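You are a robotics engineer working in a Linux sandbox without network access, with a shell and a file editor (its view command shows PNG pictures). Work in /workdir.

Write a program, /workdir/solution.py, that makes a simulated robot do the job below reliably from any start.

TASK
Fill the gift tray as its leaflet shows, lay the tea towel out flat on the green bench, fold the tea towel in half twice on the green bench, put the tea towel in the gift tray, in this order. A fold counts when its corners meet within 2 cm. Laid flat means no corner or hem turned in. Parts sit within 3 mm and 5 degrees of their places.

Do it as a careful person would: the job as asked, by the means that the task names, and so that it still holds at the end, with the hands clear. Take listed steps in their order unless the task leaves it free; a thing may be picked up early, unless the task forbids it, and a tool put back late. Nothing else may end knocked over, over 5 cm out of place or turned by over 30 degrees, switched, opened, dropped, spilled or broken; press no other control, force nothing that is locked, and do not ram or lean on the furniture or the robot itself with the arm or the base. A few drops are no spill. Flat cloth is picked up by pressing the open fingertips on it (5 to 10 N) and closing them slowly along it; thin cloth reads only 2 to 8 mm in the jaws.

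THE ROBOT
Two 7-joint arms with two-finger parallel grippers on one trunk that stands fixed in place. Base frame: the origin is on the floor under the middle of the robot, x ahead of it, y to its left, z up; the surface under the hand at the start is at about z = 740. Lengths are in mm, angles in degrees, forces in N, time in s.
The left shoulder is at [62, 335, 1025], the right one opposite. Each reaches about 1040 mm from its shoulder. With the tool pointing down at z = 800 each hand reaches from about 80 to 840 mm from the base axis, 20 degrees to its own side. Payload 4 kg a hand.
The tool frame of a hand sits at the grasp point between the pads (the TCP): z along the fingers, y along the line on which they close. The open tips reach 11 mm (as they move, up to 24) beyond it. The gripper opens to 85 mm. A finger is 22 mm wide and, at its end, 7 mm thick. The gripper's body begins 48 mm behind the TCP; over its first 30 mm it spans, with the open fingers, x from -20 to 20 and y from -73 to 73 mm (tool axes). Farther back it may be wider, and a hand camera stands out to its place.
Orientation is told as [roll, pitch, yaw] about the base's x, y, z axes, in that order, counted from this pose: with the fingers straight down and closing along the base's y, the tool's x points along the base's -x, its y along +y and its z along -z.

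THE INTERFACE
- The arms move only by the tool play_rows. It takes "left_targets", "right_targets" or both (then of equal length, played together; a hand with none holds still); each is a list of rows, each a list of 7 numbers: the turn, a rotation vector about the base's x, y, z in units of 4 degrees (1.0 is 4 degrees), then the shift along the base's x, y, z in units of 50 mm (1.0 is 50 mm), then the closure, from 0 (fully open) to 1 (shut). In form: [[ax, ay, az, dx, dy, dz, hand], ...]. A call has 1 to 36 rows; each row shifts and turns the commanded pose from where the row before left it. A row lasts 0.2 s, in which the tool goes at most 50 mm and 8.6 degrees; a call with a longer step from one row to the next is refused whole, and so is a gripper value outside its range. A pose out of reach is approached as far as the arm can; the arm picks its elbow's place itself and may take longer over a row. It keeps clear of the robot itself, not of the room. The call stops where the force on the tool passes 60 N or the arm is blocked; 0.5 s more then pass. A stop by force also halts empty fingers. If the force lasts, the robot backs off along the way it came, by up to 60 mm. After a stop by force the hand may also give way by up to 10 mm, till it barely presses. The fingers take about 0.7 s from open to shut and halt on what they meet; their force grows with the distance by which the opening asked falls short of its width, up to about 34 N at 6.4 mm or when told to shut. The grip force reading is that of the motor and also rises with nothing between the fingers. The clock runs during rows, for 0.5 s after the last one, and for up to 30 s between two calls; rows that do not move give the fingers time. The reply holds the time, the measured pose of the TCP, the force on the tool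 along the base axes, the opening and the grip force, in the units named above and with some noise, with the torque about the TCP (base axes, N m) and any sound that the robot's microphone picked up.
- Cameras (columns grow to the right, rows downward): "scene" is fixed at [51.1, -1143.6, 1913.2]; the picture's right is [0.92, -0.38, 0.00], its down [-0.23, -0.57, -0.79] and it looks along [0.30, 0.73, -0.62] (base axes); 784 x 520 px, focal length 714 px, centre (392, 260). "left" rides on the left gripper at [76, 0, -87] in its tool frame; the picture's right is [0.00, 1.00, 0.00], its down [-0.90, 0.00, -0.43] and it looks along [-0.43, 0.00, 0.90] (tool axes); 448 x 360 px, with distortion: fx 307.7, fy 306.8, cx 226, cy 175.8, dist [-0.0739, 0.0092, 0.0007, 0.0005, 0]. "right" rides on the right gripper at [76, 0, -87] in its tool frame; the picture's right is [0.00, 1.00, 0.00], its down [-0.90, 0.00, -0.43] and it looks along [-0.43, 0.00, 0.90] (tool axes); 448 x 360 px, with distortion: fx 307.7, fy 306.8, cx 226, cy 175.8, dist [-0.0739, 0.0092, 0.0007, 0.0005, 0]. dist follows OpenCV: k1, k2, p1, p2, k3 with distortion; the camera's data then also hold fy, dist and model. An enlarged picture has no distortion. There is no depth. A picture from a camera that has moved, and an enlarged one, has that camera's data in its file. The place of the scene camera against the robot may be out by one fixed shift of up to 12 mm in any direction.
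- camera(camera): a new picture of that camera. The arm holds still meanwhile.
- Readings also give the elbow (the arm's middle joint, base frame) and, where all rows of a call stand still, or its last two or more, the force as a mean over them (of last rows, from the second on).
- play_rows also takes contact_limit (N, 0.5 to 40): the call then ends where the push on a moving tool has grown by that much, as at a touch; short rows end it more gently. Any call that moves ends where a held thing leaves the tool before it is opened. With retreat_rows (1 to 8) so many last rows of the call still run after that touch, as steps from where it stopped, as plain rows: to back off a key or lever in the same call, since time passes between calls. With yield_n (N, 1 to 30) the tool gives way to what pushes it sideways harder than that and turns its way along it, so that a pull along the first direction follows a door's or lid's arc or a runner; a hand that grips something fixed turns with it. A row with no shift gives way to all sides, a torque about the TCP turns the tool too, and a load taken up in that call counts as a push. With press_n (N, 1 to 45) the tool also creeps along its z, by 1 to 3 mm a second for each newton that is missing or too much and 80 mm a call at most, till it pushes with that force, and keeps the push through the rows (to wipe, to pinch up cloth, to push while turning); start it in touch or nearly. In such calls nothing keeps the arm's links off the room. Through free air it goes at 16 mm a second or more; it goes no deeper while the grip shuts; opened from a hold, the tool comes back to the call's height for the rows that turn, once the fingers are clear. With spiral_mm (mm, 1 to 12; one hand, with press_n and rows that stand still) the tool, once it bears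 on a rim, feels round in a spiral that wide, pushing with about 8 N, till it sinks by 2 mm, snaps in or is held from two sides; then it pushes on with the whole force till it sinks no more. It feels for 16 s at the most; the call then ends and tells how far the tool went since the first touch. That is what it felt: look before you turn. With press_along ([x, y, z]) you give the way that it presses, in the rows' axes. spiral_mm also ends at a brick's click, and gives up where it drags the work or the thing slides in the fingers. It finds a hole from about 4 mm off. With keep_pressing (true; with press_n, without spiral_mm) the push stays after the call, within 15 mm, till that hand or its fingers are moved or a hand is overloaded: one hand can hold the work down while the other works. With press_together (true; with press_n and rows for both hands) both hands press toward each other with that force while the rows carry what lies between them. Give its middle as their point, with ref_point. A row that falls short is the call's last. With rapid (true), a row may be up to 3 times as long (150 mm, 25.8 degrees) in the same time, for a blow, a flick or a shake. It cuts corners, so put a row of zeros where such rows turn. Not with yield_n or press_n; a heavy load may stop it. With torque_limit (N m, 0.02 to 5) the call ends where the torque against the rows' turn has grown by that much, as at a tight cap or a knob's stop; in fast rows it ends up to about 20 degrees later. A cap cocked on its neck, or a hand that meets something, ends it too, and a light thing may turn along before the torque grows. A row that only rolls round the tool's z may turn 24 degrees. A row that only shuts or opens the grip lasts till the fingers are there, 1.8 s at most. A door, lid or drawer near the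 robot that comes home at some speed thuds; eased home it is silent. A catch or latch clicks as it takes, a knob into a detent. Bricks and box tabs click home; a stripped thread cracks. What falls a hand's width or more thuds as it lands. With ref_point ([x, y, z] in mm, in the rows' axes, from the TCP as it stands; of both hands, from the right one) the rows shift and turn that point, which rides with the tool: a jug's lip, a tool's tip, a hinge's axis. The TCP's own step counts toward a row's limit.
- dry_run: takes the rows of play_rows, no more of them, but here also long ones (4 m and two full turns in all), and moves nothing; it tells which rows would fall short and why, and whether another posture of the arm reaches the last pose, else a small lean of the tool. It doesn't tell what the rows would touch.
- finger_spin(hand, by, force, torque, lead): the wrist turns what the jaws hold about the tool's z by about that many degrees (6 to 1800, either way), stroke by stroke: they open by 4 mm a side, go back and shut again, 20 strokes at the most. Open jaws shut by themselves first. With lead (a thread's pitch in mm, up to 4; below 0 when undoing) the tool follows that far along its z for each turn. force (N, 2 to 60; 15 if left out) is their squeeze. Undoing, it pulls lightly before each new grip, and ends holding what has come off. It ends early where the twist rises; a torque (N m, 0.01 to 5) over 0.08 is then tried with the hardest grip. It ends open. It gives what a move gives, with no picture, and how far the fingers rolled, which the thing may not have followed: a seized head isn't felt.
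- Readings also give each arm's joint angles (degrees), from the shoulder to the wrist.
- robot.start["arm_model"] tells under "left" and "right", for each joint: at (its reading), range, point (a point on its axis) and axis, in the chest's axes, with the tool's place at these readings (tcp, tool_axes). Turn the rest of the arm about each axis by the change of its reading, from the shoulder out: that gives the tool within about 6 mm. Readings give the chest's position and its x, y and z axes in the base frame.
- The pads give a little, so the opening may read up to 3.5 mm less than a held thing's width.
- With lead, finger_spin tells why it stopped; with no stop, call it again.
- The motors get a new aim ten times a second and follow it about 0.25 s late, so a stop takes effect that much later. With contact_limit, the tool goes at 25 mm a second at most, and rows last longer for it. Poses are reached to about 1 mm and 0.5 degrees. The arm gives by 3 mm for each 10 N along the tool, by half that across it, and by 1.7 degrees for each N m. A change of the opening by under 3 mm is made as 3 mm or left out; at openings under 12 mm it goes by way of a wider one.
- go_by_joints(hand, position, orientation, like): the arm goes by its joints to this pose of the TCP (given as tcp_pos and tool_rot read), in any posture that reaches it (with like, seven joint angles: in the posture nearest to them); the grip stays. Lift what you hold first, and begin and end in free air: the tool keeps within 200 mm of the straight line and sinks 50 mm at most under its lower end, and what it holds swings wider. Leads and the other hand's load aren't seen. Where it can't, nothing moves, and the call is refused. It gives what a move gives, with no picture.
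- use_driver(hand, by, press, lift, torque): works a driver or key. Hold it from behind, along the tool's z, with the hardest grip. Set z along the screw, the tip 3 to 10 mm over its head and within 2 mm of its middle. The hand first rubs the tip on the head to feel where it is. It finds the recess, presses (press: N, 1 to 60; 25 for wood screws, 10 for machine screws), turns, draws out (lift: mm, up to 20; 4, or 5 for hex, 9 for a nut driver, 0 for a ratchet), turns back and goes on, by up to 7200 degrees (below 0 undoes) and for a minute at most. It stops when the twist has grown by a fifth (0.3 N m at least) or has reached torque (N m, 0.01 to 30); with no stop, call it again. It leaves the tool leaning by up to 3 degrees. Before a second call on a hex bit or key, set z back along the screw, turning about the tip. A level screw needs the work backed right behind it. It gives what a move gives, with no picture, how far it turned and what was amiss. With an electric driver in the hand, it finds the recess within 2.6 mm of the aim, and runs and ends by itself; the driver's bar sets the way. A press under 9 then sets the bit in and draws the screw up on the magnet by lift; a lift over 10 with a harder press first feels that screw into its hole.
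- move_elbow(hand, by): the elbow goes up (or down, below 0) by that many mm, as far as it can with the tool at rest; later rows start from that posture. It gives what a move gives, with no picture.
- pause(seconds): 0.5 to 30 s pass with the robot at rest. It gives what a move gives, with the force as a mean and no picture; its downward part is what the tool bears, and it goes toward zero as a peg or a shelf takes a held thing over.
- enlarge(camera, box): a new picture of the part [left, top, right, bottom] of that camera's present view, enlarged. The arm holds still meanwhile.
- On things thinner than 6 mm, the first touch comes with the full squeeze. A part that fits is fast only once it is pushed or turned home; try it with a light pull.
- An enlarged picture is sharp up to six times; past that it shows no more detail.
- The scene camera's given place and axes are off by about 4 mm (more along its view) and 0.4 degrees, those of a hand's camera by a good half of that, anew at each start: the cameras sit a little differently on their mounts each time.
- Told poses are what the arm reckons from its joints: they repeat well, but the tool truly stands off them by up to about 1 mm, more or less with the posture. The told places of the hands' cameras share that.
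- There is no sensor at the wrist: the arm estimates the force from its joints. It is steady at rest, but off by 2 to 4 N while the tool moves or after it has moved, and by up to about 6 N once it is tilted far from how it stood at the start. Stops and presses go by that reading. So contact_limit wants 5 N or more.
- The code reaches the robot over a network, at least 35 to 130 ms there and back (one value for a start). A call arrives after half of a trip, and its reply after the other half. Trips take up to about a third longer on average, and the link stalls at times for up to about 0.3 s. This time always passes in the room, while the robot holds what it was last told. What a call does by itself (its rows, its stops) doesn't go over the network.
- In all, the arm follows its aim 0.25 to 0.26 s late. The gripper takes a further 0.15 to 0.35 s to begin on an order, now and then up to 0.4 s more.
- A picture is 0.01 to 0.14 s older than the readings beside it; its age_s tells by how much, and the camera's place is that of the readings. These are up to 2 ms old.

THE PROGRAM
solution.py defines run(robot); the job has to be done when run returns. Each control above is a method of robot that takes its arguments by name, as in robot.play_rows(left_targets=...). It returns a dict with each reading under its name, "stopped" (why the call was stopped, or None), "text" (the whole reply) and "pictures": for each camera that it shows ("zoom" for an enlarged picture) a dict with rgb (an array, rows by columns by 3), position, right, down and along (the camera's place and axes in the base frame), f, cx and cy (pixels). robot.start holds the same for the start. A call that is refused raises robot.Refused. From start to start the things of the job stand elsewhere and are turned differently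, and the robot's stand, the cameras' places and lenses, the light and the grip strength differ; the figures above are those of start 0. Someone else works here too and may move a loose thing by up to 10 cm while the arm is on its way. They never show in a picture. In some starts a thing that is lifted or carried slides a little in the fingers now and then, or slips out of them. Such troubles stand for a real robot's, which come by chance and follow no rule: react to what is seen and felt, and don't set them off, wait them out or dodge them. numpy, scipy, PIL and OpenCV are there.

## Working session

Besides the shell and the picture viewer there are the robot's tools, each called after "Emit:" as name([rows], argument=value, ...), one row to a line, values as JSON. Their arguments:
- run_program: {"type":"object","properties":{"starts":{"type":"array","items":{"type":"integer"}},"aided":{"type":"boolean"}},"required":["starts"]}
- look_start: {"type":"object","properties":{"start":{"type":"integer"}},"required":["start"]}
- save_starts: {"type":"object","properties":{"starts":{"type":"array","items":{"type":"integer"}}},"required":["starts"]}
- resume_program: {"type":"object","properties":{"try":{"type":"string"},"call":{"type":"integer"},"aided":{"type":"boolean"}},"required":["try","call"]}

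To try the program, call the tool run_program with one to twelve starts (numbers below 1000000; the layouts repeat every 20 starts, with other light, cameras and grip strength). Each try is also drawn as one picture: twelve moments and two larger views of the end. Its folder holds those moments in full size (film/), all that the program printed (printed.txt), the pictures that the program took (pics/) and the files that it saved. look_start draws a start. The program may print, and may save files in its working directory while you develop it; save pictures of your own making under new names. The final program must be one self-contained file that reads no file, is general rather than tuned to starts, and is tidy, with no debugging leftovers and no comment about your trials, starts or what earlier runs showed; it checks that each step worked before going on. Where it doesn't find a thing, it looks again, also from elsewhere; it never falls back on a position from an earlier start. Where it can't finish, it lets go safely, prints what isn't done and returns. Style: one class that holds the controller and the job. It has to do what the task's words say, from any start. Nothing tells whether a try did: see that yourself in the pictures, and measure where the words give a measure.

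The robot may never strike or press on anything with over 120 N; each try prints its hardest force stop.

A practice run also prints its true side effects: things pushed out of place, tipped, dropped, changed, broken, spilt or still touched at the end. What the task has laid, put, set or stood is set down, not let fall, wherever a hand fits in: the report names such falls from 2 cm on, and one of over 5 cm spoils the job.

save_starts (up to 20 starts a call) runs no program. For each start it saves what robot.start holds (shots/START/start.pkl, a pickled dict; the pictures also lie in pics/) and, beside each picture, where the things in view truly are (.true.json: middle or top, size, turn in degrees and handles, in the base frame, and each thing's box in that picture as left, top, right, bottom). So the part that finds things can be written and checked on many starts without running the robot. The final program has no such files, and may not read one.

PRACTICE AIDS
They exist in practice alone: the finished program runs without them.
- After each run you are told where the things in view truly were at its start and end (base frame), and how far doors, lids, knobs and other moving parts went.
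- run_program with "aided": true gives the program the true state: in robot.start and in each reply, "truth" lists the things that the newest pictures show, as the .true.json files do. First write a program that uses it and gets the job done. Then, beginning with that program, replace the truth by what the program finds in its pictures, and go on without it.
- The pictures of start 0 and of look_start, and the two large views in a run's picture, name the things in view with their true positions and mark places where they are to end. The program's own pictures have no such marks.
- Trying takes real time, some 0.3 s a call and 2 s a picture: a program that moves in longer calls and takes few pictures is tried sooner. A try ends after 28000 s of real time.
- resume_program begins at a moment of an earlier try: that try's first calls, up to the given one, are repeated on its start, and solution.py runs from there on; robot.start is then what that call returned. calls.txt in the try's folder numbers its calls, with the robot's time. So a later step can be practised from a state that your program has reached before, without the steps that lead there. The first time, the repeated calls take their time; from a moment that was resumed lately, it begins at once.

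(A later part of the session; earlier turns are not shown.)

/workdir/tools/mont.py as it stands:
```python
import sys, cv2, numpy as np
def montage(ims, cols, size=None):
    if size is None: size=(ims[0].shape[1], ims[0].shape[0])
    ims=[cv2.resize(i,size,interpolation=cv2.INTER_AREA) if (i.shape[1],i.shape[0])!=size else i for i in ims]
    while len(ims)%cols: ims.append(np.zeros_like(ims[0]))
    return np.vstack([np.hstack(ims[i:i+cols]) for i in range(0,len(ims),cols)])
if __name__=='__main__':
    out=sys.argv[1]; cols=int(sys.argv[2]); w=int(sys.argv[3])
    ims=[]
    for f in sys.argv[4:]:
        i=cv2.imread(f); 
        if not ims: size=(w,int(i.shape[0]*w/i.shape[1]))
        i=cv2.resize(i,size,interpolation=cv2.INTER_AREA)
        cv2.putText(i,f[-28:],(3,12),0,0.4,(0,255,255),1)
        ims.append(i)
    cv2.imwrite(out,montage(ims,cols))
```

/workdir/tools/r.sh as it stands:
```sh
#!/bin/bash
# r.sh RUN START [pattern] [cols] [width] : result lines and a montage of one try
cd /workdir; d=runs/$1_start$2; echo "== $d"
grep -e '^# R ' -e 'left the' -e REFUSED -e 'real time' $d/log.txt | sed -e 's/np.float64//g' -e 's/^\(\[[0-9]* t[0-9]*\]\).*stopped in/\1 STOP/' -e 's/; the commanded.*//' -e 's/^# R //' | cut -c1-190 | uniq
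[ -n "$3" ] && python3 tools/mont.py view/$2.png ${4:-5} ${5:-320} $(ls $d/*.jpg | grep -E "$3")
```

```bash
cd /workdir && tools/r.sh 064 7 'shape|pinched|down|free|corner' 5 360 | tail -80
```

```text
== runs/064_start7
zone [-468.  144.] [ 455. -135.] 656.0
view TRUE [[301,116,741],[584,106,747],[586,-319,741],[297,-315,741]] open 0.98 top 750 d [283,289,431,425,520,510]
again [(7.6, 2.9)] [(2.9, 3.8)]
pinched 28 [2.9, 1.9] [[571, 94, 742], [315, 99, 741]] TRUE [[300,99,741],[575,95,751],[608,-291,741],[317,-307,741]] open 0.93 top 759 d [275,291,406,388,497,478]
stretched 255 31 [] [] TRUE [[389,-278,1189],[390,-7,1198],[417,11,773],[381,-273,769]] open 0.05 top 1206 d [271,286,420,426,507,505]
down mates [[304.0, 16.0], [302.0, -281.0]] 43 [2.9, 1.9] [[329, -5, 747], [328, -261, 746]] TRUE [[327,-277,747],[329,-4,755],[300,12,746],[304,-282,748]] open 0.52 top 764 d [273,294,24,34
free 47 [19.6, 19.9] [[293, -4, 817], [293, -261, 816]] TRUE [[314,-275,744],[317,9,751],[300,12,746],[302,-282,743]] open 0.52 top 758 d [284,294,14,18,287,291]
view TRUE [[314,-275,744],[315,11,750],[300,12,745],[302,-282,743]] open 0.52 top 758 d [286,294,14,16,287,293]
folded? 1 [299. 216. 300. 211.] gaps [6. 1. 3. 1.] 1.013 [0.98, 0.98, 0.99, 0.95]
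HALF 56
[64 t479] STOP row 5 (left hand): the held thing left the tool
again [(4.0, 2.7)] [(3.1, 25.1)]
pinched 69 [1.2, 3.1] [[503, 7, 740], [315, 1, 740]] TRUE [[301,-262,743],[311,6,760],[304,11,760],[287,-266,742]] open 0.46 top 778 d [269,278,15,9,274,274]
[70 t501] STOP row 3 (left hand): the held thing left the tool
stretched 188 73 [] [] TRUE [[471,-293,863],[384,-234,1077],[381,-239,1077],[458,-283,831]] open 0.11 top 1093 d [238,261,36,6,238,262]
# real time 433
```

```bash
cd /workdir && wc -l dev/*.py && cat dev/70_cloth.py
```

```text
    73 dev/10_head.py
   172 dev/20_arms.py
   289 dev/30_see.py
    88 dev/40_room.py
   234 dev/50_fill.py
   134 dev/60_towel.py
   385 dev/70_cloth.py
    53 dev/base0.py
   108 dev/dbg.py
   294 dev/dbg_old.py
  1830 total

    # ------------------------------------------------------------------ handling cloth

    def corner_grip(self, corner, outward, inset=INSET, width=64.0):
        """A grip across a corner, with a finger on the bench on either side of it."""
        return Grip(corner, self.unit(outward), inset, self.leftward(self.unit(outward)), width)

    def tip_grip(self, shape, tip):
        return self.corner_grip(tip, tip - self.grid[shape.mask & (np.linalg.norm(self.grid - tip, axis=-1) < 45.0)].mean(axis=0))

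    def hem_grips(self, first, second, inward, inset=INSET, roll=2.5):
        """Grips at the left and the right end of a hem, which turn it up between the fingers."""
        along = self.unit(first - second)
        return {hand: Grip(end, side * along, inset, inward, 40.0, 30.0, roll) for (hand, side), end in zip(SIDE.items(), (first, second))}

    @staticmethod
    def grip_point(grip, spare=None):
        """Where the hand comes down for a grip; with the length that slips from a hem grip, the point that is held."""
        depth = grip.depth and grip.depth - (grip.width / 2 if spare is None else spare)
        return grip.corner - grip.inset * grip.outward + depth * grip.across

    def room_at(self, hand, tip, attitude, opening):
        """The room around a hand with its fingertips at this point; none if it is out of reach."""
        position, attitude = self.pose(tip, attitude, opening)
        return self.clearance(self.obstacles(tip, towel=False), position, attitude, opening) * self.reaches(hand, position, attitude)

    def grip_attitude(self, hand, grip, turn=0.0):
        """The attitude for a grip that leaves room for the hand and for a later turn, or None; the camera is outward if it may be."""
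        tip, options = self.at(self.grip_point(grip), BENCH + 6.0), [(-np.inf, None)]
        for side, tilt in itertools.product((1.0, -1.0), (0.0, 12.0, -12.0, 24.0, -24.0)):
            yaw = self.heading(grip.across) - 90.0 * side
            attitude = np.array([yaw, tilt, grip.roll * side])
            room = self.room_at(hand, tip, attitude, grip.width)
            if room > 1.0 and tip[0] > self.front + 10.0 and abs(self.free_yaw(hand, tip, yaw) + turn) < 160.0:
                options.append((min(room, 8.0) - 0.3 * abs(tilt) - 3.0 * self.direction(yaw) @ grip.outward, attitude))
        return max(options, key=lambda option: option[0])[1]

    def pinch(self, grips, turn=0.0):
        """Looks at each place from close by, presses the open fingertips down there and shuts them slowly."""
        attitudes = {hand: self.grip_attitude(hand, grip, turn) for hand, grip in grips.items()}
        if any(attitude is None for attitude in attitudes.values()):
            raise Failed("the towel lies out of reach")

        def poses(height):
            return {hand: self.pose(self.at(self.grip_point(grip), height), attitudes[hand], grip.width) for hand, grip in grips.items()}

        self.closure.update(dict.fromkeys(grips, 0.0))
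        self.move({hand: (self.at(pose[0], max(self.position(hand)[2] - 150.0, 900.0)), pose[1]) for hand, pose in poses(850.0).items()})
        self.move(poses(850.0), still=2)
        grips = {hand: self.find_corner(hand, grip) for hand, grip in grips.items()}
        self.closure.update({hand: 1.0 - grip.width / FULL_OPENING for hand, grip in grips.items()})
        self.move(poses(BENCH + 35.0), step=25.0, still=1)
        self.move(poses(BENCH + 5.0), step=12.0)
        for _ in range(4):
            if self.gather(grips):
                break
        self.debug_held('pinched', grips)  #DBG
        self.check_hold(grips)

    def gather(self, grips):
        """Shuts the fingers while they press on the bench. False if a fold that gave way cut this short."""
        self.play({hand: [] for hand in grips}, still=4, press_n=8, press_along=[0.0, 0.0, -1.0])
        rows = {}
        for hand, grip in grips.items():
            start = min(self.opening(hand), grip.width)
            widths = np.r_[np.linspace(start, min(start, 8.0), 8)[1:], np.zeros(3)]
            creeps = -np.diff(widths, prepend=start) * (0.25 if grip.depth else 0.0)
            rows[hand] = [[0.0, 0.0, 0.0, *(creep * grip.across / 50.0), 0.0, 1.0 - width / FULL_OPENING] for creep, width in zip(creeps, widths)]
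            self.closure[hand] = 1.0
        if self.play_rows(rows, press_n=8, press_along=[0.0, 0.0, -1.0])["stopped"]:
            return False
        for _ in range(3):
            loose = [hand for hand in grips if self.state[hand + "_gripper_force"] < 9.0 and self.opening(hand) > 3.5]
            if loose:
                before = [(self.opening(h), self.state[h + "_gripper_force"]) for h in loose]  #DBG
                self.play_rows({hand: [[0.0] * 6 + [1.0 - (self.opening(hand) + 4.0) / FULL_OPENING]] + [[0.0] * 6 + [1.0]] * 4 for hand in loose})
                self.note('R again', before, [(self.opening(h), self.state[h + "_gripper_force"]) for h in loose])  #DBG
        return True

    def holds_cloth(self, hand):
        return self.closure[hand] == 1.0 and 0.5 < self.opening(hand) < 25.0

    def check_hold(self, hands):
        if not all(self.holds_cloth(hand) for hand in hands):
            raise Failed("the towel is not in the fingers")

    def carry(self, goals, **options):
        """Moves the fingertips of hands that hold cloth to (point, attitude) goals."""
        poses = {hand: self.pose(np.asarray(tip, float), self.attitude(hand) if attitude is None else attitude) for hand, (tip, attitude) in goals.items()}
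        for _ in range(4):
            stopped = self.move(poses, **options)["stopped"]
            self.check_hold(goals)
            if not stopped:
                return
        raise Failed("the arm is held up")

    def bar(self):
        """The line between the fingertips of the two hands: its middle, the way that it faces and its length."""
        line = (self.tip("left") - self.tip("right"))[:2]
        return (self.tip("left") + self.tip("right"))[:2] / 2, self.heading(line) - 90.0, np.linalg.norm(line)

    def sweep(self, middle, height, facing=None, span=None, lean=0.0, step=20.0, **options):
        """Moves the two hands as if they held the ends of a bar; they lean away from the robot."""
        for _ in range(4):
            here, faces, length = self.bar()
            turn = 0.0 if facing is None else self.wrap(facing - faces)
            starts = {hand: np.array([*here, self.tip(hand)[2], 0.0, length, *self.upright(hand)[1]]) for hand in HANDS}
            goal = np.array([*middle, height, turn, span or length, lean, 0.0])
            change = np.max([np.abs(goal - start) for start in starts.values()], axis=0)
            count = int(np.ceil(max((np.linalg.norm(change[:3]) + change[4] / 2) / step, (change[3] + np.linalg.norm(change[5:])) / 5.0, 1.0)))
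            paths = {hand: [self.pose(row[:3] + self.at(side * row[4] / 2 * self.direction(faces + row[3] + 90.0), 0.0),
                                      self.leaning(self.upright(hand)[0] + row[3], row[5:]))
                            for row in np.linspace(starts[hand], goal, count + 1)[1:]] for hand, side in SIDE.items()}
            stopped = self.play(paths, **options)["stopped"]
            self.check_hold(HANDS)
            if not stopped or "contact_limit" in options:
                return
        raise Failed("the arms are held up")

    def hang_over_edge(self, span, drop):
        """Lifts the towel, pulls the held points apart and lets its end down in front of the bench."""
        (middle, _, length), y = self.bar(), self.spot[1]
        self.sweep(middle + 0.25 * (self.spot - middle), 900.0, span=min(length, span) - 6.0, step=25.0)
        self.sweep((390.0, y), BENCH + drop + 40.0, 0.0, step=28.0)
        self.sweep((390.0, y), BENCH + drop + 40.0, 0.0, span, step=5.0, contact_limit=6)
        self.debug_held(f'stretched {self.bar()[2]:.0f}', [])  #DBG
        self.sweep((self.front - 40.0, y), BENCH + drop + 30.0, 0.0, lean=25.0, step=25.0, still=2)
        self.sweep((self.front - 40.0, y), BENCH + drop - 40.0, 0.0, lean=25.0)

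    def lay_out(self, span, drop, near, lean):
        """Draws the hanging towel up over the bench's edge and lays it down, so that it begins at x = near."""
        self.hang_over_edge(span, drop)
        self.sweep((self.front + 0.4 * drop, self.spot[1]), BENCH + 0.45 * drop, lean=20.0)
        self.sweep((near + drop - 35.0, self.spot[1]), BENCH + 28.0, lean=lean)
        self.sweep((near + drop, self.spot[1]), BENCH + 8.0, lean=lean, step=12.0, still=1)

    def let_go(self, hands, way, width, steps):
        """Opens and draws the fingers off; a step is (how far onward, how far up, the share of the lean that is left)."""
        self.closure.update(dict.fromkeys(hands, 1.0 - width / FULL_OPENING))
        self.play({hand: [self.pose(self.tip(hand) + self.at(on * way, up), self.leaning(self.upright(hand)[0], share * self.upright(hand)[1]))
                          for on, up, share in steps] for hand in hands})

    def stroke_off(self, hands, way, onward=45.0):
        """Lets go of a hem and strokes it over, so that it falls onward."""
        self.let_go(hands, way, 14.0, [(0, 1, 1.0), (0, 2, 1.0), (0, 3, 1.0), (0, 4, 1.0)])
        self.let_go(hands, way, 20.0, [(part * onward, up, share) for part, up, share in (
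            (0.15, 3, 0.95), (0.3, 7, 0.85), (0.55, 13, 0.75), (0.8, 23, 0.65), (1.0, 40, 0.5), (1.0, 65, 0.35))])

    def lift_off(self, hands):
        """Lets go of corners where they lie."""
        self.let_go(hands, AHEAD, 38.0, [(0, up, 1.0) for up in (0, 1, 2, 3, 12, 30, 65)])

    def smooth(self, corners, floor):
        """Strokes out to corners with the shut fingertips and presses them flat; each hand has a corner and its way outward."""
        self.closure.update(dict.fromkeys(corners, 1.0))
        attitudes = {hand: self.leaning(self.upright(hand)[0], np.clip((370.0 - corner[0]) / 5.0, 0.0, 25.0) * AHEAD) for hand, (corner, _) in corners.items()}
        for inside, height, step in ((34.0, 60.0, 40.0), (34.0, 11.0, 20.0), (7.0, 4.0, 9.0)):
            self.move({hand: self.pose(self.at(corner - inside * way, floor + height), attitudes[hand]) for hand, (corner, way) in corners.items()}, step=step)
        self.play({hand: [] for hand in corners}, still=4, press_n=8, press_along=[0.0, 0.0, -1.0])
        self.move({hand: (self.position(hand) + 60.0 * UP, None) for hand in corners}, step=25.0)

    def set_down(self, hands, point):
        """Draws held cloth down to a point of the bench and lets go."""
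        by = self.at(point, BENCH + 25.0) - np.mean([self.tip(hand) for hand in hands], axis=0)
        self.move({hand: (self.position(hand) + by, None) for hand in hands}, step=30.0)
        self.lift_off(hands)

    def free_hands(self):
        """Sets cloth that is still held down on the free part of the bench and lifts the hands."""
        hands = [hand for hand in HANDS if self.holds_cloth(hand)]
        middle = np.mean([self.tip(hand) for hand in hands or HANDS], axis=0)
        if hands and middle[2] > BENCH + 45.0:
            if len(hands) == 1:
                self.park(self.other(hands[0]))
            by = self.at(self.spot - (50.0, 0.0) - middle[:2], 0.0)
            self.move({hand: (self.position(hand) + by, None) for hand in hands}, step=30.0)
            self.set_down(hands, self.spot + (110.0, 0.0))
        elif hands:
            self.lift_off(hands)
        self.rise(900.0)

    def park(self, hand):
        """Takes a hand out of the other's way."""
        self.go(hand, self.at(self.position(hand), max(self.position(hand)[2], 900.0)))
        self.go(hand, (420.0, 290.0, 1100.0) if hand == "left" else (380.0, -620.0, 1100.0), (-90.0 * SIDE[hand], 0.0, 0.0))

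    # ------------------------------------------------------------------ the towel's steps

    def pack_towel(self):
        """Looks at the towel and does the step that its shape calls for, till it lies folded in the tray."""
        self.plan_bench()
        folds, refolds = -1, 0
        for _ in range(45):
            try:
                shape = self.view_towel()
                if folds < 0 and self.steps[-1:] == ["hem"] and self.is_folded(shape, 0, 20.0):
                    self.smooth_towel(shape)
                    continue
                reached = next((count for count in (folds + 1, folds) if 0 <= count <= 2 and self.is_folded(shape, count)), -1)
                refolds = refolds + 1 if reached == folds else 0
                folds = reached if refolds < 4 else -1
                self.done[1:] = JOBS[1:1 + (folds > -1) + (folds > 1)]
                self.note('R STATE', self.n, round(self.state['t']), 'folds', folds, self.steps[-3:])  #DBG
                if (self.fold_first, self.fold_second, self.put_in_tray, self.spread_out)[folds](shape):
                    return
            except (Failed, self.robot.Refused) as trouble:
                print("trying again:", trouble)
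                self.note('R TROUBLE', self.n, trouble)  #DBG
                self.steps.append("trouble")
                self.free_hands()
        raise Failed("the towel could not be managed")

    def spread_out(self, shape):
        """One step toward a flat towel: lays it out by a long hem if one shows, else by two opposite corners."""
        hems = self.find_hems(shape) if "diagonal" in self.steps[-14:] else []
        grips = [self.hem_grips(*hem) for hem in hems]
        grips = [pair for pair in grips if all(self.grip_attitude(hand, grip) is not None for hand, grip in pair.items())]
        if grips:
            self.note('R way', 0, 'near' if grips[0]['left'].across[0] > 0 else 'far')  #DBG
            self.steps.append("hem")
            self.pinch(grips[self.steps[-3:].count("trouble") % len(grips)])
            self.lay_out(LENGTH - 2 * INSET, WIDTH - INSET, self.spot[0] - WIDTH / 2, 26.0)
            self.stroke_off(HANDS, AHEAD)
        else:
            self.steps.append("diagonal")
            self.take_diagonal(shape)
            self.lay_out(np.hypot(LENGTH, WIDTH) - 2 * INSET - 15.0, WIDTH - 65.0, self.spot[0] - WIDTH / 2 + 10.0, 0.0)
            self.lift_off(HANDS)

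    def take_diagonal(self, shape):
        """Passes the towel from hand to hand by its trailing corner till the two hold opposite corners."""
        tips = self.best_tips(shape, self.grid[shape.mask].mean(axis=0))
        grips = [(hand, self.tip_grip(shape, tip)) for tip in tips for hand in HANDS[::-1]]
        usable = [(hand, grip) for hand, grip in grips if self.grip_attitude(hand, grip) is not None]
        if not usable:
            raise Failed("the towel lies out of reach")
        hand, grip = usable[self.steps[-6:].count("trouble") % len(usable)]
        self.park(self.other(hand))
        for enough in (DIAGONAL_TRAIL, DIAGONAL_TRAIL, DIAGONAL_TRAIL, 240.0, 240.0):
            self.pinch({hand: grip})
            self.carry({hand: (self.at(self.tip(hand), 900.0), None)}, step=35.0)
            holder, hand, grip = hand, self.other(hand), self.trail(hand)
            self.note('R tail at', round(np.linalg.norm(grip.corner - self.tip(holder)[:2])))  #DBG
            if np.linalg.norm(grip.corner - self.tip(holder)[:2]) > enough:
                self.pinch({hand: grip})
                self.carry({hand: (self.tip(hand) + (0.0, 25.0 * SIDE[holder], 130.0), None)}, step=30.0)
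                return
            self.set_down([holder], self.tip(holder)[:2] + (100.0, -60.0 * SIDE[holder]))
            self.park(holder)
        raise Failed("no two opposite corners were found")

    def trail(self, hand):
        """Lets the towel hang from one hand and drags its lowest corner along the bench. Gives the grip for that corner."""
        side, other = SIDE[hand], self.other(hand)
        start, end = (self.zone[0] + 85.0, self.zone[1] - 25.0) if hand == "left" else (self.zone[1] - 85.0, self.zone[0] + 15.0)
        start, end = np.array([self.spot[0] - 20.0, start]), np.array([self.spot[0] - 10.0, end])
        reach, yaw = SHOULDER[hand][:2] - start, -90.0 * side
        lean = np.clip(0.15 * (np.linalg.norm(reach) - 480.0), 12.0, 50.0)
        self.carry({hand: (self.at(self.spot, 1200.0), self.leaning(yaw, 25.0 * self.unit(reach)))}, step=40.0)
        self.carry({hand: (self.at(start, 1255.0), self.leaning(yaw, lean * self.unit(reach)))}, step=30.0, still=3)
        self.carry({hand: (self.at(end, 1000.0), (yaw, 0.0, 0.0))}, step=26.0)
        self.closure[other] = 0.0
        self.go(other, (450.0, end[1] - 400.0 * side, 1080.0), (-yaw, 8.0, 0.0), still=2)
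        shape = self.shape_of([self.picture(other)])
        tips = [tip for tip in self.best_tips(shape, end) if (end[1] - tip[1]) * side > 60.0] if shape else []
        grips = [grip for grip in (self.tip_grip(shape, tip) for tip in tips) if self.grip_attitude(other, grip) is not None]
        if not grips:
            raise Failed("the towel's end does not lie on the bench")
        return grips[0]

    def smooth_towel(self, shape):
        """Presses the four corners of the spread towel flat."""
        self.steps.append("smooth")
        self.note('R STATE', self.n, round(self.state['t']), 'folds', 's', self.steps[-3:])  #DBG
        a, b, c, d = self.squared(shape)
        for left, right, end in ((a, d, -shape.ahead), (b, c, shape.ahead)):
            self.smooth({"left": (left, self.unit(end + shape.left)), "right": (right, self.unit(end - shape.left))}, BENCH + LAYER)

    def fold_first(self, shape):
        self.fold(shape, LENGTH, WIDTH, 1, (0.0, 18.0)[self.style % 2])

    def fold_second(self, shape):
        self.fold(shape, WIDTH, LENGTH / 2, 2, (18.0, 26.0, 0.0)[self.style % 3])

    def fold(self, shape, size, width, layers, inset):
        """Hangs the towel from the corners of its left side, lays the lower half out and the upper half back on it.

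        The new fold ends on the far side, and what was the far side ends on the left.
        """
        self.steps.append("fold")

        def grips_at(first, second):
            along = self.unit(first - second)
            inward = -self.leftward(along)
            if not inset:
                return self.hem_grips(first, second, inward, 14.0, (2.5, 8.0)[layers - 1])
            return {hand: self.corner_grip(end, side * along - inward, inset, 2 * inset + 33.0) for (hand, side), end in zip(SIDE.items(), (first, second))}

        a, b, _, _ = self.squared(shape)
        self.pinch(grips_at(b, a), 115.0 - self.heading(b - a))
        span, y, near, floor = self.bar()[2], self.spot[1], self.spot[0] - 115.0, BENCH + 2 * layers * LAYER
        half = size / 2 - (0.7 * inset or 25.0)
        self.hang_over_edge(span, size / 2 + half)
        self.sweep((self.front + 0.25 * size, y), BENCH + half + 0.15 * size, lean=12.0)
        self.sweep((near + size / 2 + 20.0, y), BENCH + half + 12.0)
        self.sweep((near + size / 2 - 0.15 * half, y), BENCH + 0.9 * half)
        self.sweep((near + size / 2 - 0.6 * half, y), floor + 0.52 * half, still=2)
        mates = grips_at(np.array([near, y + width / 2]), np.array([near, y - width / 2]))
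        mates = {hand: self.find_corner(hand, mate, 70.0) for hand, mate in mates.items()}
        mates = grips_at(mates["left"].corner, mates["right"].corner)
        left, right = (self.grip_point(mate, 5.0) for mate in mates.values())
        middle, facing, span = (left + right) / 2, self.heading(left - right) - 90.0, min(np.linalg.norm(left - right), span)
        self.sweep(middle + 0.17 * half * self.direction(facing), floor + 0.25 * half, facing, span, step=14.0)
        self.sweep(middle, floor + 3.0, facing, span, step=9.0, still=1)
        self.debug_held(f'down mates {[m.corner.round().tolist() for m in mates.values()]}', HANDS)  #DBG
        if inset:
            self.lift_off(HANDS)
        else:
            self.stroke_off(HANDS, -self.direction(facing), 35.0)
        self.debug_held('free', HANDS)  #DBG
        self.smooth({hand: (mate.corner, self.direction(facing + 135.0 * SIDE[hand])) for hand, mate in mates.items()}, floor)

    def put_in_tray(self, shape):
        """Takes the packet across the corner in which all four lie, and lays it down in the free room like a card."""
        self.steps.append("tray")
        grip = self.corner_grip(self.squared(shape)[3], -shape.left - shape.ahead, 25.0, FULL_OPENING)
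        along = self.direction(self.tray[2] + 90.0)
        along *= np.sign(along[0])
        across = self.leftward(along)
        turn = self.wrap(self.heading(along - across) - self.heading(grip.outward))
        self.park("right")
        self.pinch({"left": grip}, turn - 70.0)
        length, yaw = np.hypot(LENGTH, WIDTH) / 2 - grip.inset, self.upright("left")[0] + turn
        end = self.tray_point(COMPARTMENT[0]) + (LENGTH / 4 - 18.0) * along - (WIDTH / 4 - 24.0) * across
        way, held = self.unit(LENGTH * along - WIDTH * across), self.tip("left")[:2]

        def on_arc(foot, outward, angle, floor):
            return self.at(foot + (length - 10.0) * np.cos(np.radians(angle)) * outward, floor + (length - 10.0) * np.sin(np.radians(angle)))

        foot = held - length * grip.outward
        for angle in (30.0, 65.0):
            self.carry({"left": (on_arc(foot, grip.outward, angle, BENCH), None)}, step=22.0)
        self.carry({"left": (self.at(held - 0.7 * length * grip.outward, BENCH + length + 105.0), None)}, step=25.0)
        self.debug_held('packet', ['left'])  #DBG
        foot, lean = end - length * way, 8.0 * along - 22.0 * across
        self.carry({"left": (self.at(foot + 100.0 * way, BENCH + length + 105.0), self.leaning(yaw, lean))}, step=25.0)
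        self.raise_elbow()
        self.carry({"left": (self.at(foot + 25.0 * way, BENCH + length + 45.0), None)}, step=20.0, still=3)
        for angle, share in ((84.0, 1.0), (60.0, 1.0), (35.0, 0.6), (15.0, 0.2)):
            self.carry({"left": (on_arc(foot, way, angle, BENCH + TRAY_FLOOR), self.leaning(yaw, share * lean))}, step=18.0)
        self.carry({"left": (self.at(end, BENCH + TRAY_FLOOR + 6.0), (yaw, 0.0, 0.0))}, step=12.0, still=1)
        self.debug_held('down', ['left'])  #DBG
        self.lift_off(["left"])
        self.debug_held('free', ['left'])  #DBG
        return self.lies_in_tray()

    def lies_in_tray(self):
        middle = self.tray_point(COMPARTMENT[0])
        self.closure["left"] = 0.0
        self.go("left", self.at(middle + (0.0, -10.0), 1000.0), (90.0, 0.0, 0.0), still=2)
        shape = self.shape_of([self.picture("left")], BENCH + 10.0)
        if shape is None:
            return False
        inside = (np.abs(self.in_tray_frame(self.grid[shape.mask]) - COMPARTMENT[0]) < np.array(COMPARTMENT[1]) / 2 + 12.0).all(axis=1)
        area = shape.mask.sum() * CELL ** 2 / (LENGTH * WIDTH / 4)
        self.note('R in tray', round(inside.mean(), 3), round(area, 2))  #DBG
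        return inside.mean() > 0.9 and 0.75 < area < 1.2

    # ------------------------------------------------------------------ the job

    def run(self):
        try:
            self.fill_tray()
            self.done.append(JOBS[0])
            self.pack_towel()
            self.done = list(JOBS)
        except (Failed, self.robot.Refused) as trouble:
            print("stopped:", trouble)
        try:
            self.free_hands()
            self.rise(1000.0)
        except self.robot.Refused as trouble:
            print("the hands could not be cleared:", trouble)
        undone = [job for job in JOBS if job not in self.done]
        print("not done: " + "; ".join(undone) if undone else "all done")
```

```bash
cd /workdir && cat dev/60_towel.py
```

```text
    # ------------------------------------------------------------------ seeing the towel

    def plan_bench(self):
        """Finds the free stretch of the bench and the place on it where the towel is folded."""
        x, y = self.grid[:, 0, 0], self.grid[0, :, 1]
        free = self.largest((self.heights[(x > self.front) & (x < 580)] == BENCH).all(axis=0) & (y > -470) & (y < 240))
        self.zone = y[free].min(), y[free].max()
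        if self.zone[1] - self.zone[0] < LENGTH + 50.0:
            raise Failed("there is no room for the towel on the bench")
        middle = np.clip(-135.0, self.zone[0] + LENGTH / 2 + 50.0, self.zone[1] - LENGTH / 2 - 60.0)
        self.back = x[np.argmax((self.heights[:, np.abs(y - middle) < LENGTH / 2 + 10.0] > BENCH).any(axis=1) & (x > 580) | (x > 700))]
        self.spot = np.array([max(min(self.back - 200.0, 455.0), self.front + 25.0 + WIDTH / 2), middle])
        self.note('R zone', np.array(self.zone), self.spot, self.back)  #DBG

    def view_towel(self):
        """Looks down on the towel with both hands, and over the whole bench if it is not wholly in view."""
        self.rise(900.0)
        self.closure = dict.fromkeys(HANDS, 0.0)
        pictures = []
        for x, apart in ((450.0, 190.0), (370.0, 260.0)):
            self.move({hand: ((x, self.spot[1] + apart * side, 1120.0), (-90.0 * side, 8.0, 0.0)) for hand, side in SIDE.items()}, still=2)
            pictures += [self.picture(hand) for hand in HANDS]
            shape = self.shape_of(pictures, whole=True)
            if shape is not None:
                return shape
        shape = self.shape_of(pictures + self.survey())
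        if shape is None:
            raise Failed("the tea towel was not found")
        return shape

    def shape_of(self, pictures, height=BENCH + 3.0, whole=False):
        tints, seen = self.from_above(pictures, height)
        mask = ndimage.binary_fill_holes(self.towel_mask(tints, seen))
        self.debug_shape(pictures, tints, seen, mask)  #DBG
        if not mask.any() or whole and (ndimage.binary_dilation(mask) & ~seen).sum() > 10:
            return None
        mask = self.largest(ndimage.binary_erosion(mask, self.disc(CELL)) | self.is_red(tints) & mask)
        points = self.grid[mask & ~ndimage.binary_erosion(mask)]
        box = cv2.boxPoints(cv2.minAreaRect(points.astype(np.float32)))
        left = max((self.unit(side) for side in box - np.roll(box, 1, axis=0)), key=lambda way: way[1])
        ahead = -self.leftward(left)
        corners = np.array([self.extreme(points, way) for way in (left - ahead, left + ahead, ahead - left, -left - ahead)])
        slopes = np.stack(np.gradient(cv2.GaussianBlur(tints[..., 0], (0, 0), 0.7)), -1)
        return Shape(mask, points, slopes * ndimage.binary_erosion(mask, self.disc(6))[..., None], corners, left, ahead)

    def extreme(self, points, way):
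        """Where the points reach farthest in a direction."""
        way = self.unit(way)
        reach = points @ way
        point = points[reach > reach.max() - 2.0].mean(axis=0)
        return point + (reach.max() - point @ way) * way

    def squared(self, shape):
        """The corners in which straight lines along the outline's sides meet; a curled tip does not shift them."""
        corners = shape.corners.copy()
        for ends in ([0, 1], [1, 2], [2, 3], [3, 0]):
            first, second = shape.corners[ends]
            side = second - first
            normal = self.leftward(self.unit(side))
            along, off = (shape.points - first) @ side / (side @ side), (shape.points - first) @ normal
            keep = (np.abs(along - 0.5) < 0.4) & (np.abs(off) < 25.0)
            if keep.sum() > 10:
                corners[ends] += np.outer(np.polyval(np.polyfit(along[keep], off[keep], 1), [0.0, 1.0]), normal)
        return corners

    def stripes_along(self, shape, region, way):
        """The share of the pattern in a region that runs in this direction."""
        slopes = shape.stripes[region]
        return ((slopes @ self.leftward(way)) ** 2).sum() / ((slopes ** 2).sum() + 1e-3)

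    def corner_angle(self, shape, point, radius=24.0):
        return 360.0 * shape.mask[np.linalg.norm(self.grid - point, axis=-1) < radius].mean()

    def is_folded(self, shape, folds, slack=0.0):
        """Whether the towel lies as a clean rectangle of the size that it has after so many folds.

        A turned hem makes the outline smaller, a layer that lies off the others makes it larger.
        """
        least, most, blunt = OUTLINES[folds]
        a, b, c, d = shape.corners
        if np.abs(np.linalg.norm([[a - d, b - a], [b - c, c - d]], axis=-1) - least).max() > 70.0:
            return False
        a, b, c, d = corners = self.squared(shape)
        sides = np.linalg.norm([[a - d, b - a], [b - c, c - d]], axis=-1)
        gaps = np.linalg.norm(corners - shape.corners, axis=1)
        filled = shape.mask.sum() * CELL ** 2 / cv2.contourArea(corners.astype(np.float32))
        way = shape.ahead if folds == 1 else shape.left
        stripes = [self.stripes_along(shape, np.linalg.norm(self.grid - corner, axis=-1) < 75.0, way) for corner in corners]
        self.note('R folded?', folds, sides.ravel().round(), 'gaps', gaps.round(), round(filled, 3), np.array(stripes).round(2).tolist())  #DBG
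        return bool((sides > least).all() and (sides < most).all() and gaps.max() < blunt + slack and 0.96 < filled < 1.05 and min(stripes) > 0.8)

    def tips_of(self, shape):
        hull = cv2.convexHull(shape.points.astype(np.float32))
        return cv2.approxPolyDP(hull, 7.0, True)[:, 0].astype(float)

    def best_tips(self, shape, point):
        """The outline's tips, those first that are far from a point and as sharp as a corner."""
        return sorted(self.tips_of(shape), key=lambda tip: 1.5 * max(self.corner_angle(shape, tip) - 100.0, 0.0) - np.linalg.norm(tip - point))

    def find_hems(self, shape):
        """The long hems that lie uppermost, the best first: each as its left and right end and the way into the cloth."""
        tips, middle, options = self.tips_of(shape), self.grid[shape.mask].mean(axis=0), []
        for first, second in itertools.permutations(tips, 2):
            length, along = np.linalg.norm(first - second), self.unit(first - second)
            if along[1] > 0.3 and LENGTH - 90 < length < LENGTH + 20:
                inward = self.leftward(along) * np.sign(self.leftward(along) @ (middle - first))
                depth, way = (self.grid - second) @ inward, (self.grid - second) @ along
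                band = (depth > 10) & (depth < 70) & (way > 30) & (way < length - 30)
                covered, striped = shape.mask[band].mean(), self.stripes_along(shape, band, along)
                clear_end = max(self.stripes_along(shape, band & part, along) for part in (way < 130, way > length - 130))
                blunt = sum(max(self.corner_angle(shape, end) - 100.0, 0.0) for end in (first, second))
                self.note('hem?', first, second, round(length), round(covered, 2), round(striped, 2), round(clear_end, 2), round(blunt), round(depth[shape.mask].max()))  #DBG
                if covered > 0.7 and (striped > 0.7 or clear_end > 0.85 and blunt < 30.0) and depth[shape.mask].max() > 0.65 * WIDTH:
                    merit = striped - abs(length - LENGTH) / 150 - blunt / 200 + 0.25 * inward[0]
                    options.append((merit, (first, second, inward)))
        return [hem for _, hem in sorted(options, key=lambda option: -option[0])]

    def find_corner(self, hand, grip, reach=35.0):
        """The grip with its corner seen anew from close by; on a hem it is where the lines of the two edges meet."""
        picture = self.picture(hand)
        grid = grip.corner + np.stack(np.mgrid[-120:121, -120:121], -1)
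        tints, seen = self.from_above([picture], BENCH + 3.0, grid)
        mask = self.towel_mask(tints, seen, 1.0, 200.0) & (np.linalg.norm(grid - grip.corner, axis=-1) < reach + 20.0)
        points = grid[ndimage.binary_erosion(mask) | self.is_red(tints) & mask] - grip.corner
        shift = self.extreme(points, grip.outward) if len(points) else np.full(2, np.inf)
        if grip.depth and len(points):
            depth, out = points @ grip.across, points @ grip.outward
            end = out[depth < depth.min() + 32.0].max()
            shift = end * grip.outward + depth[np.abs(end - out - 30.0) < 20.0].min(initial=99.0) * grip.across
        self.debug_corner(picture, grip.corner, grip.corner + shift if len(points) else None)  #DBG
        if np.linalg.norm(shift) > reach:
            raise Failed("the towel was moved")
        return grip._replace(corner=grip.corner + shift)
```

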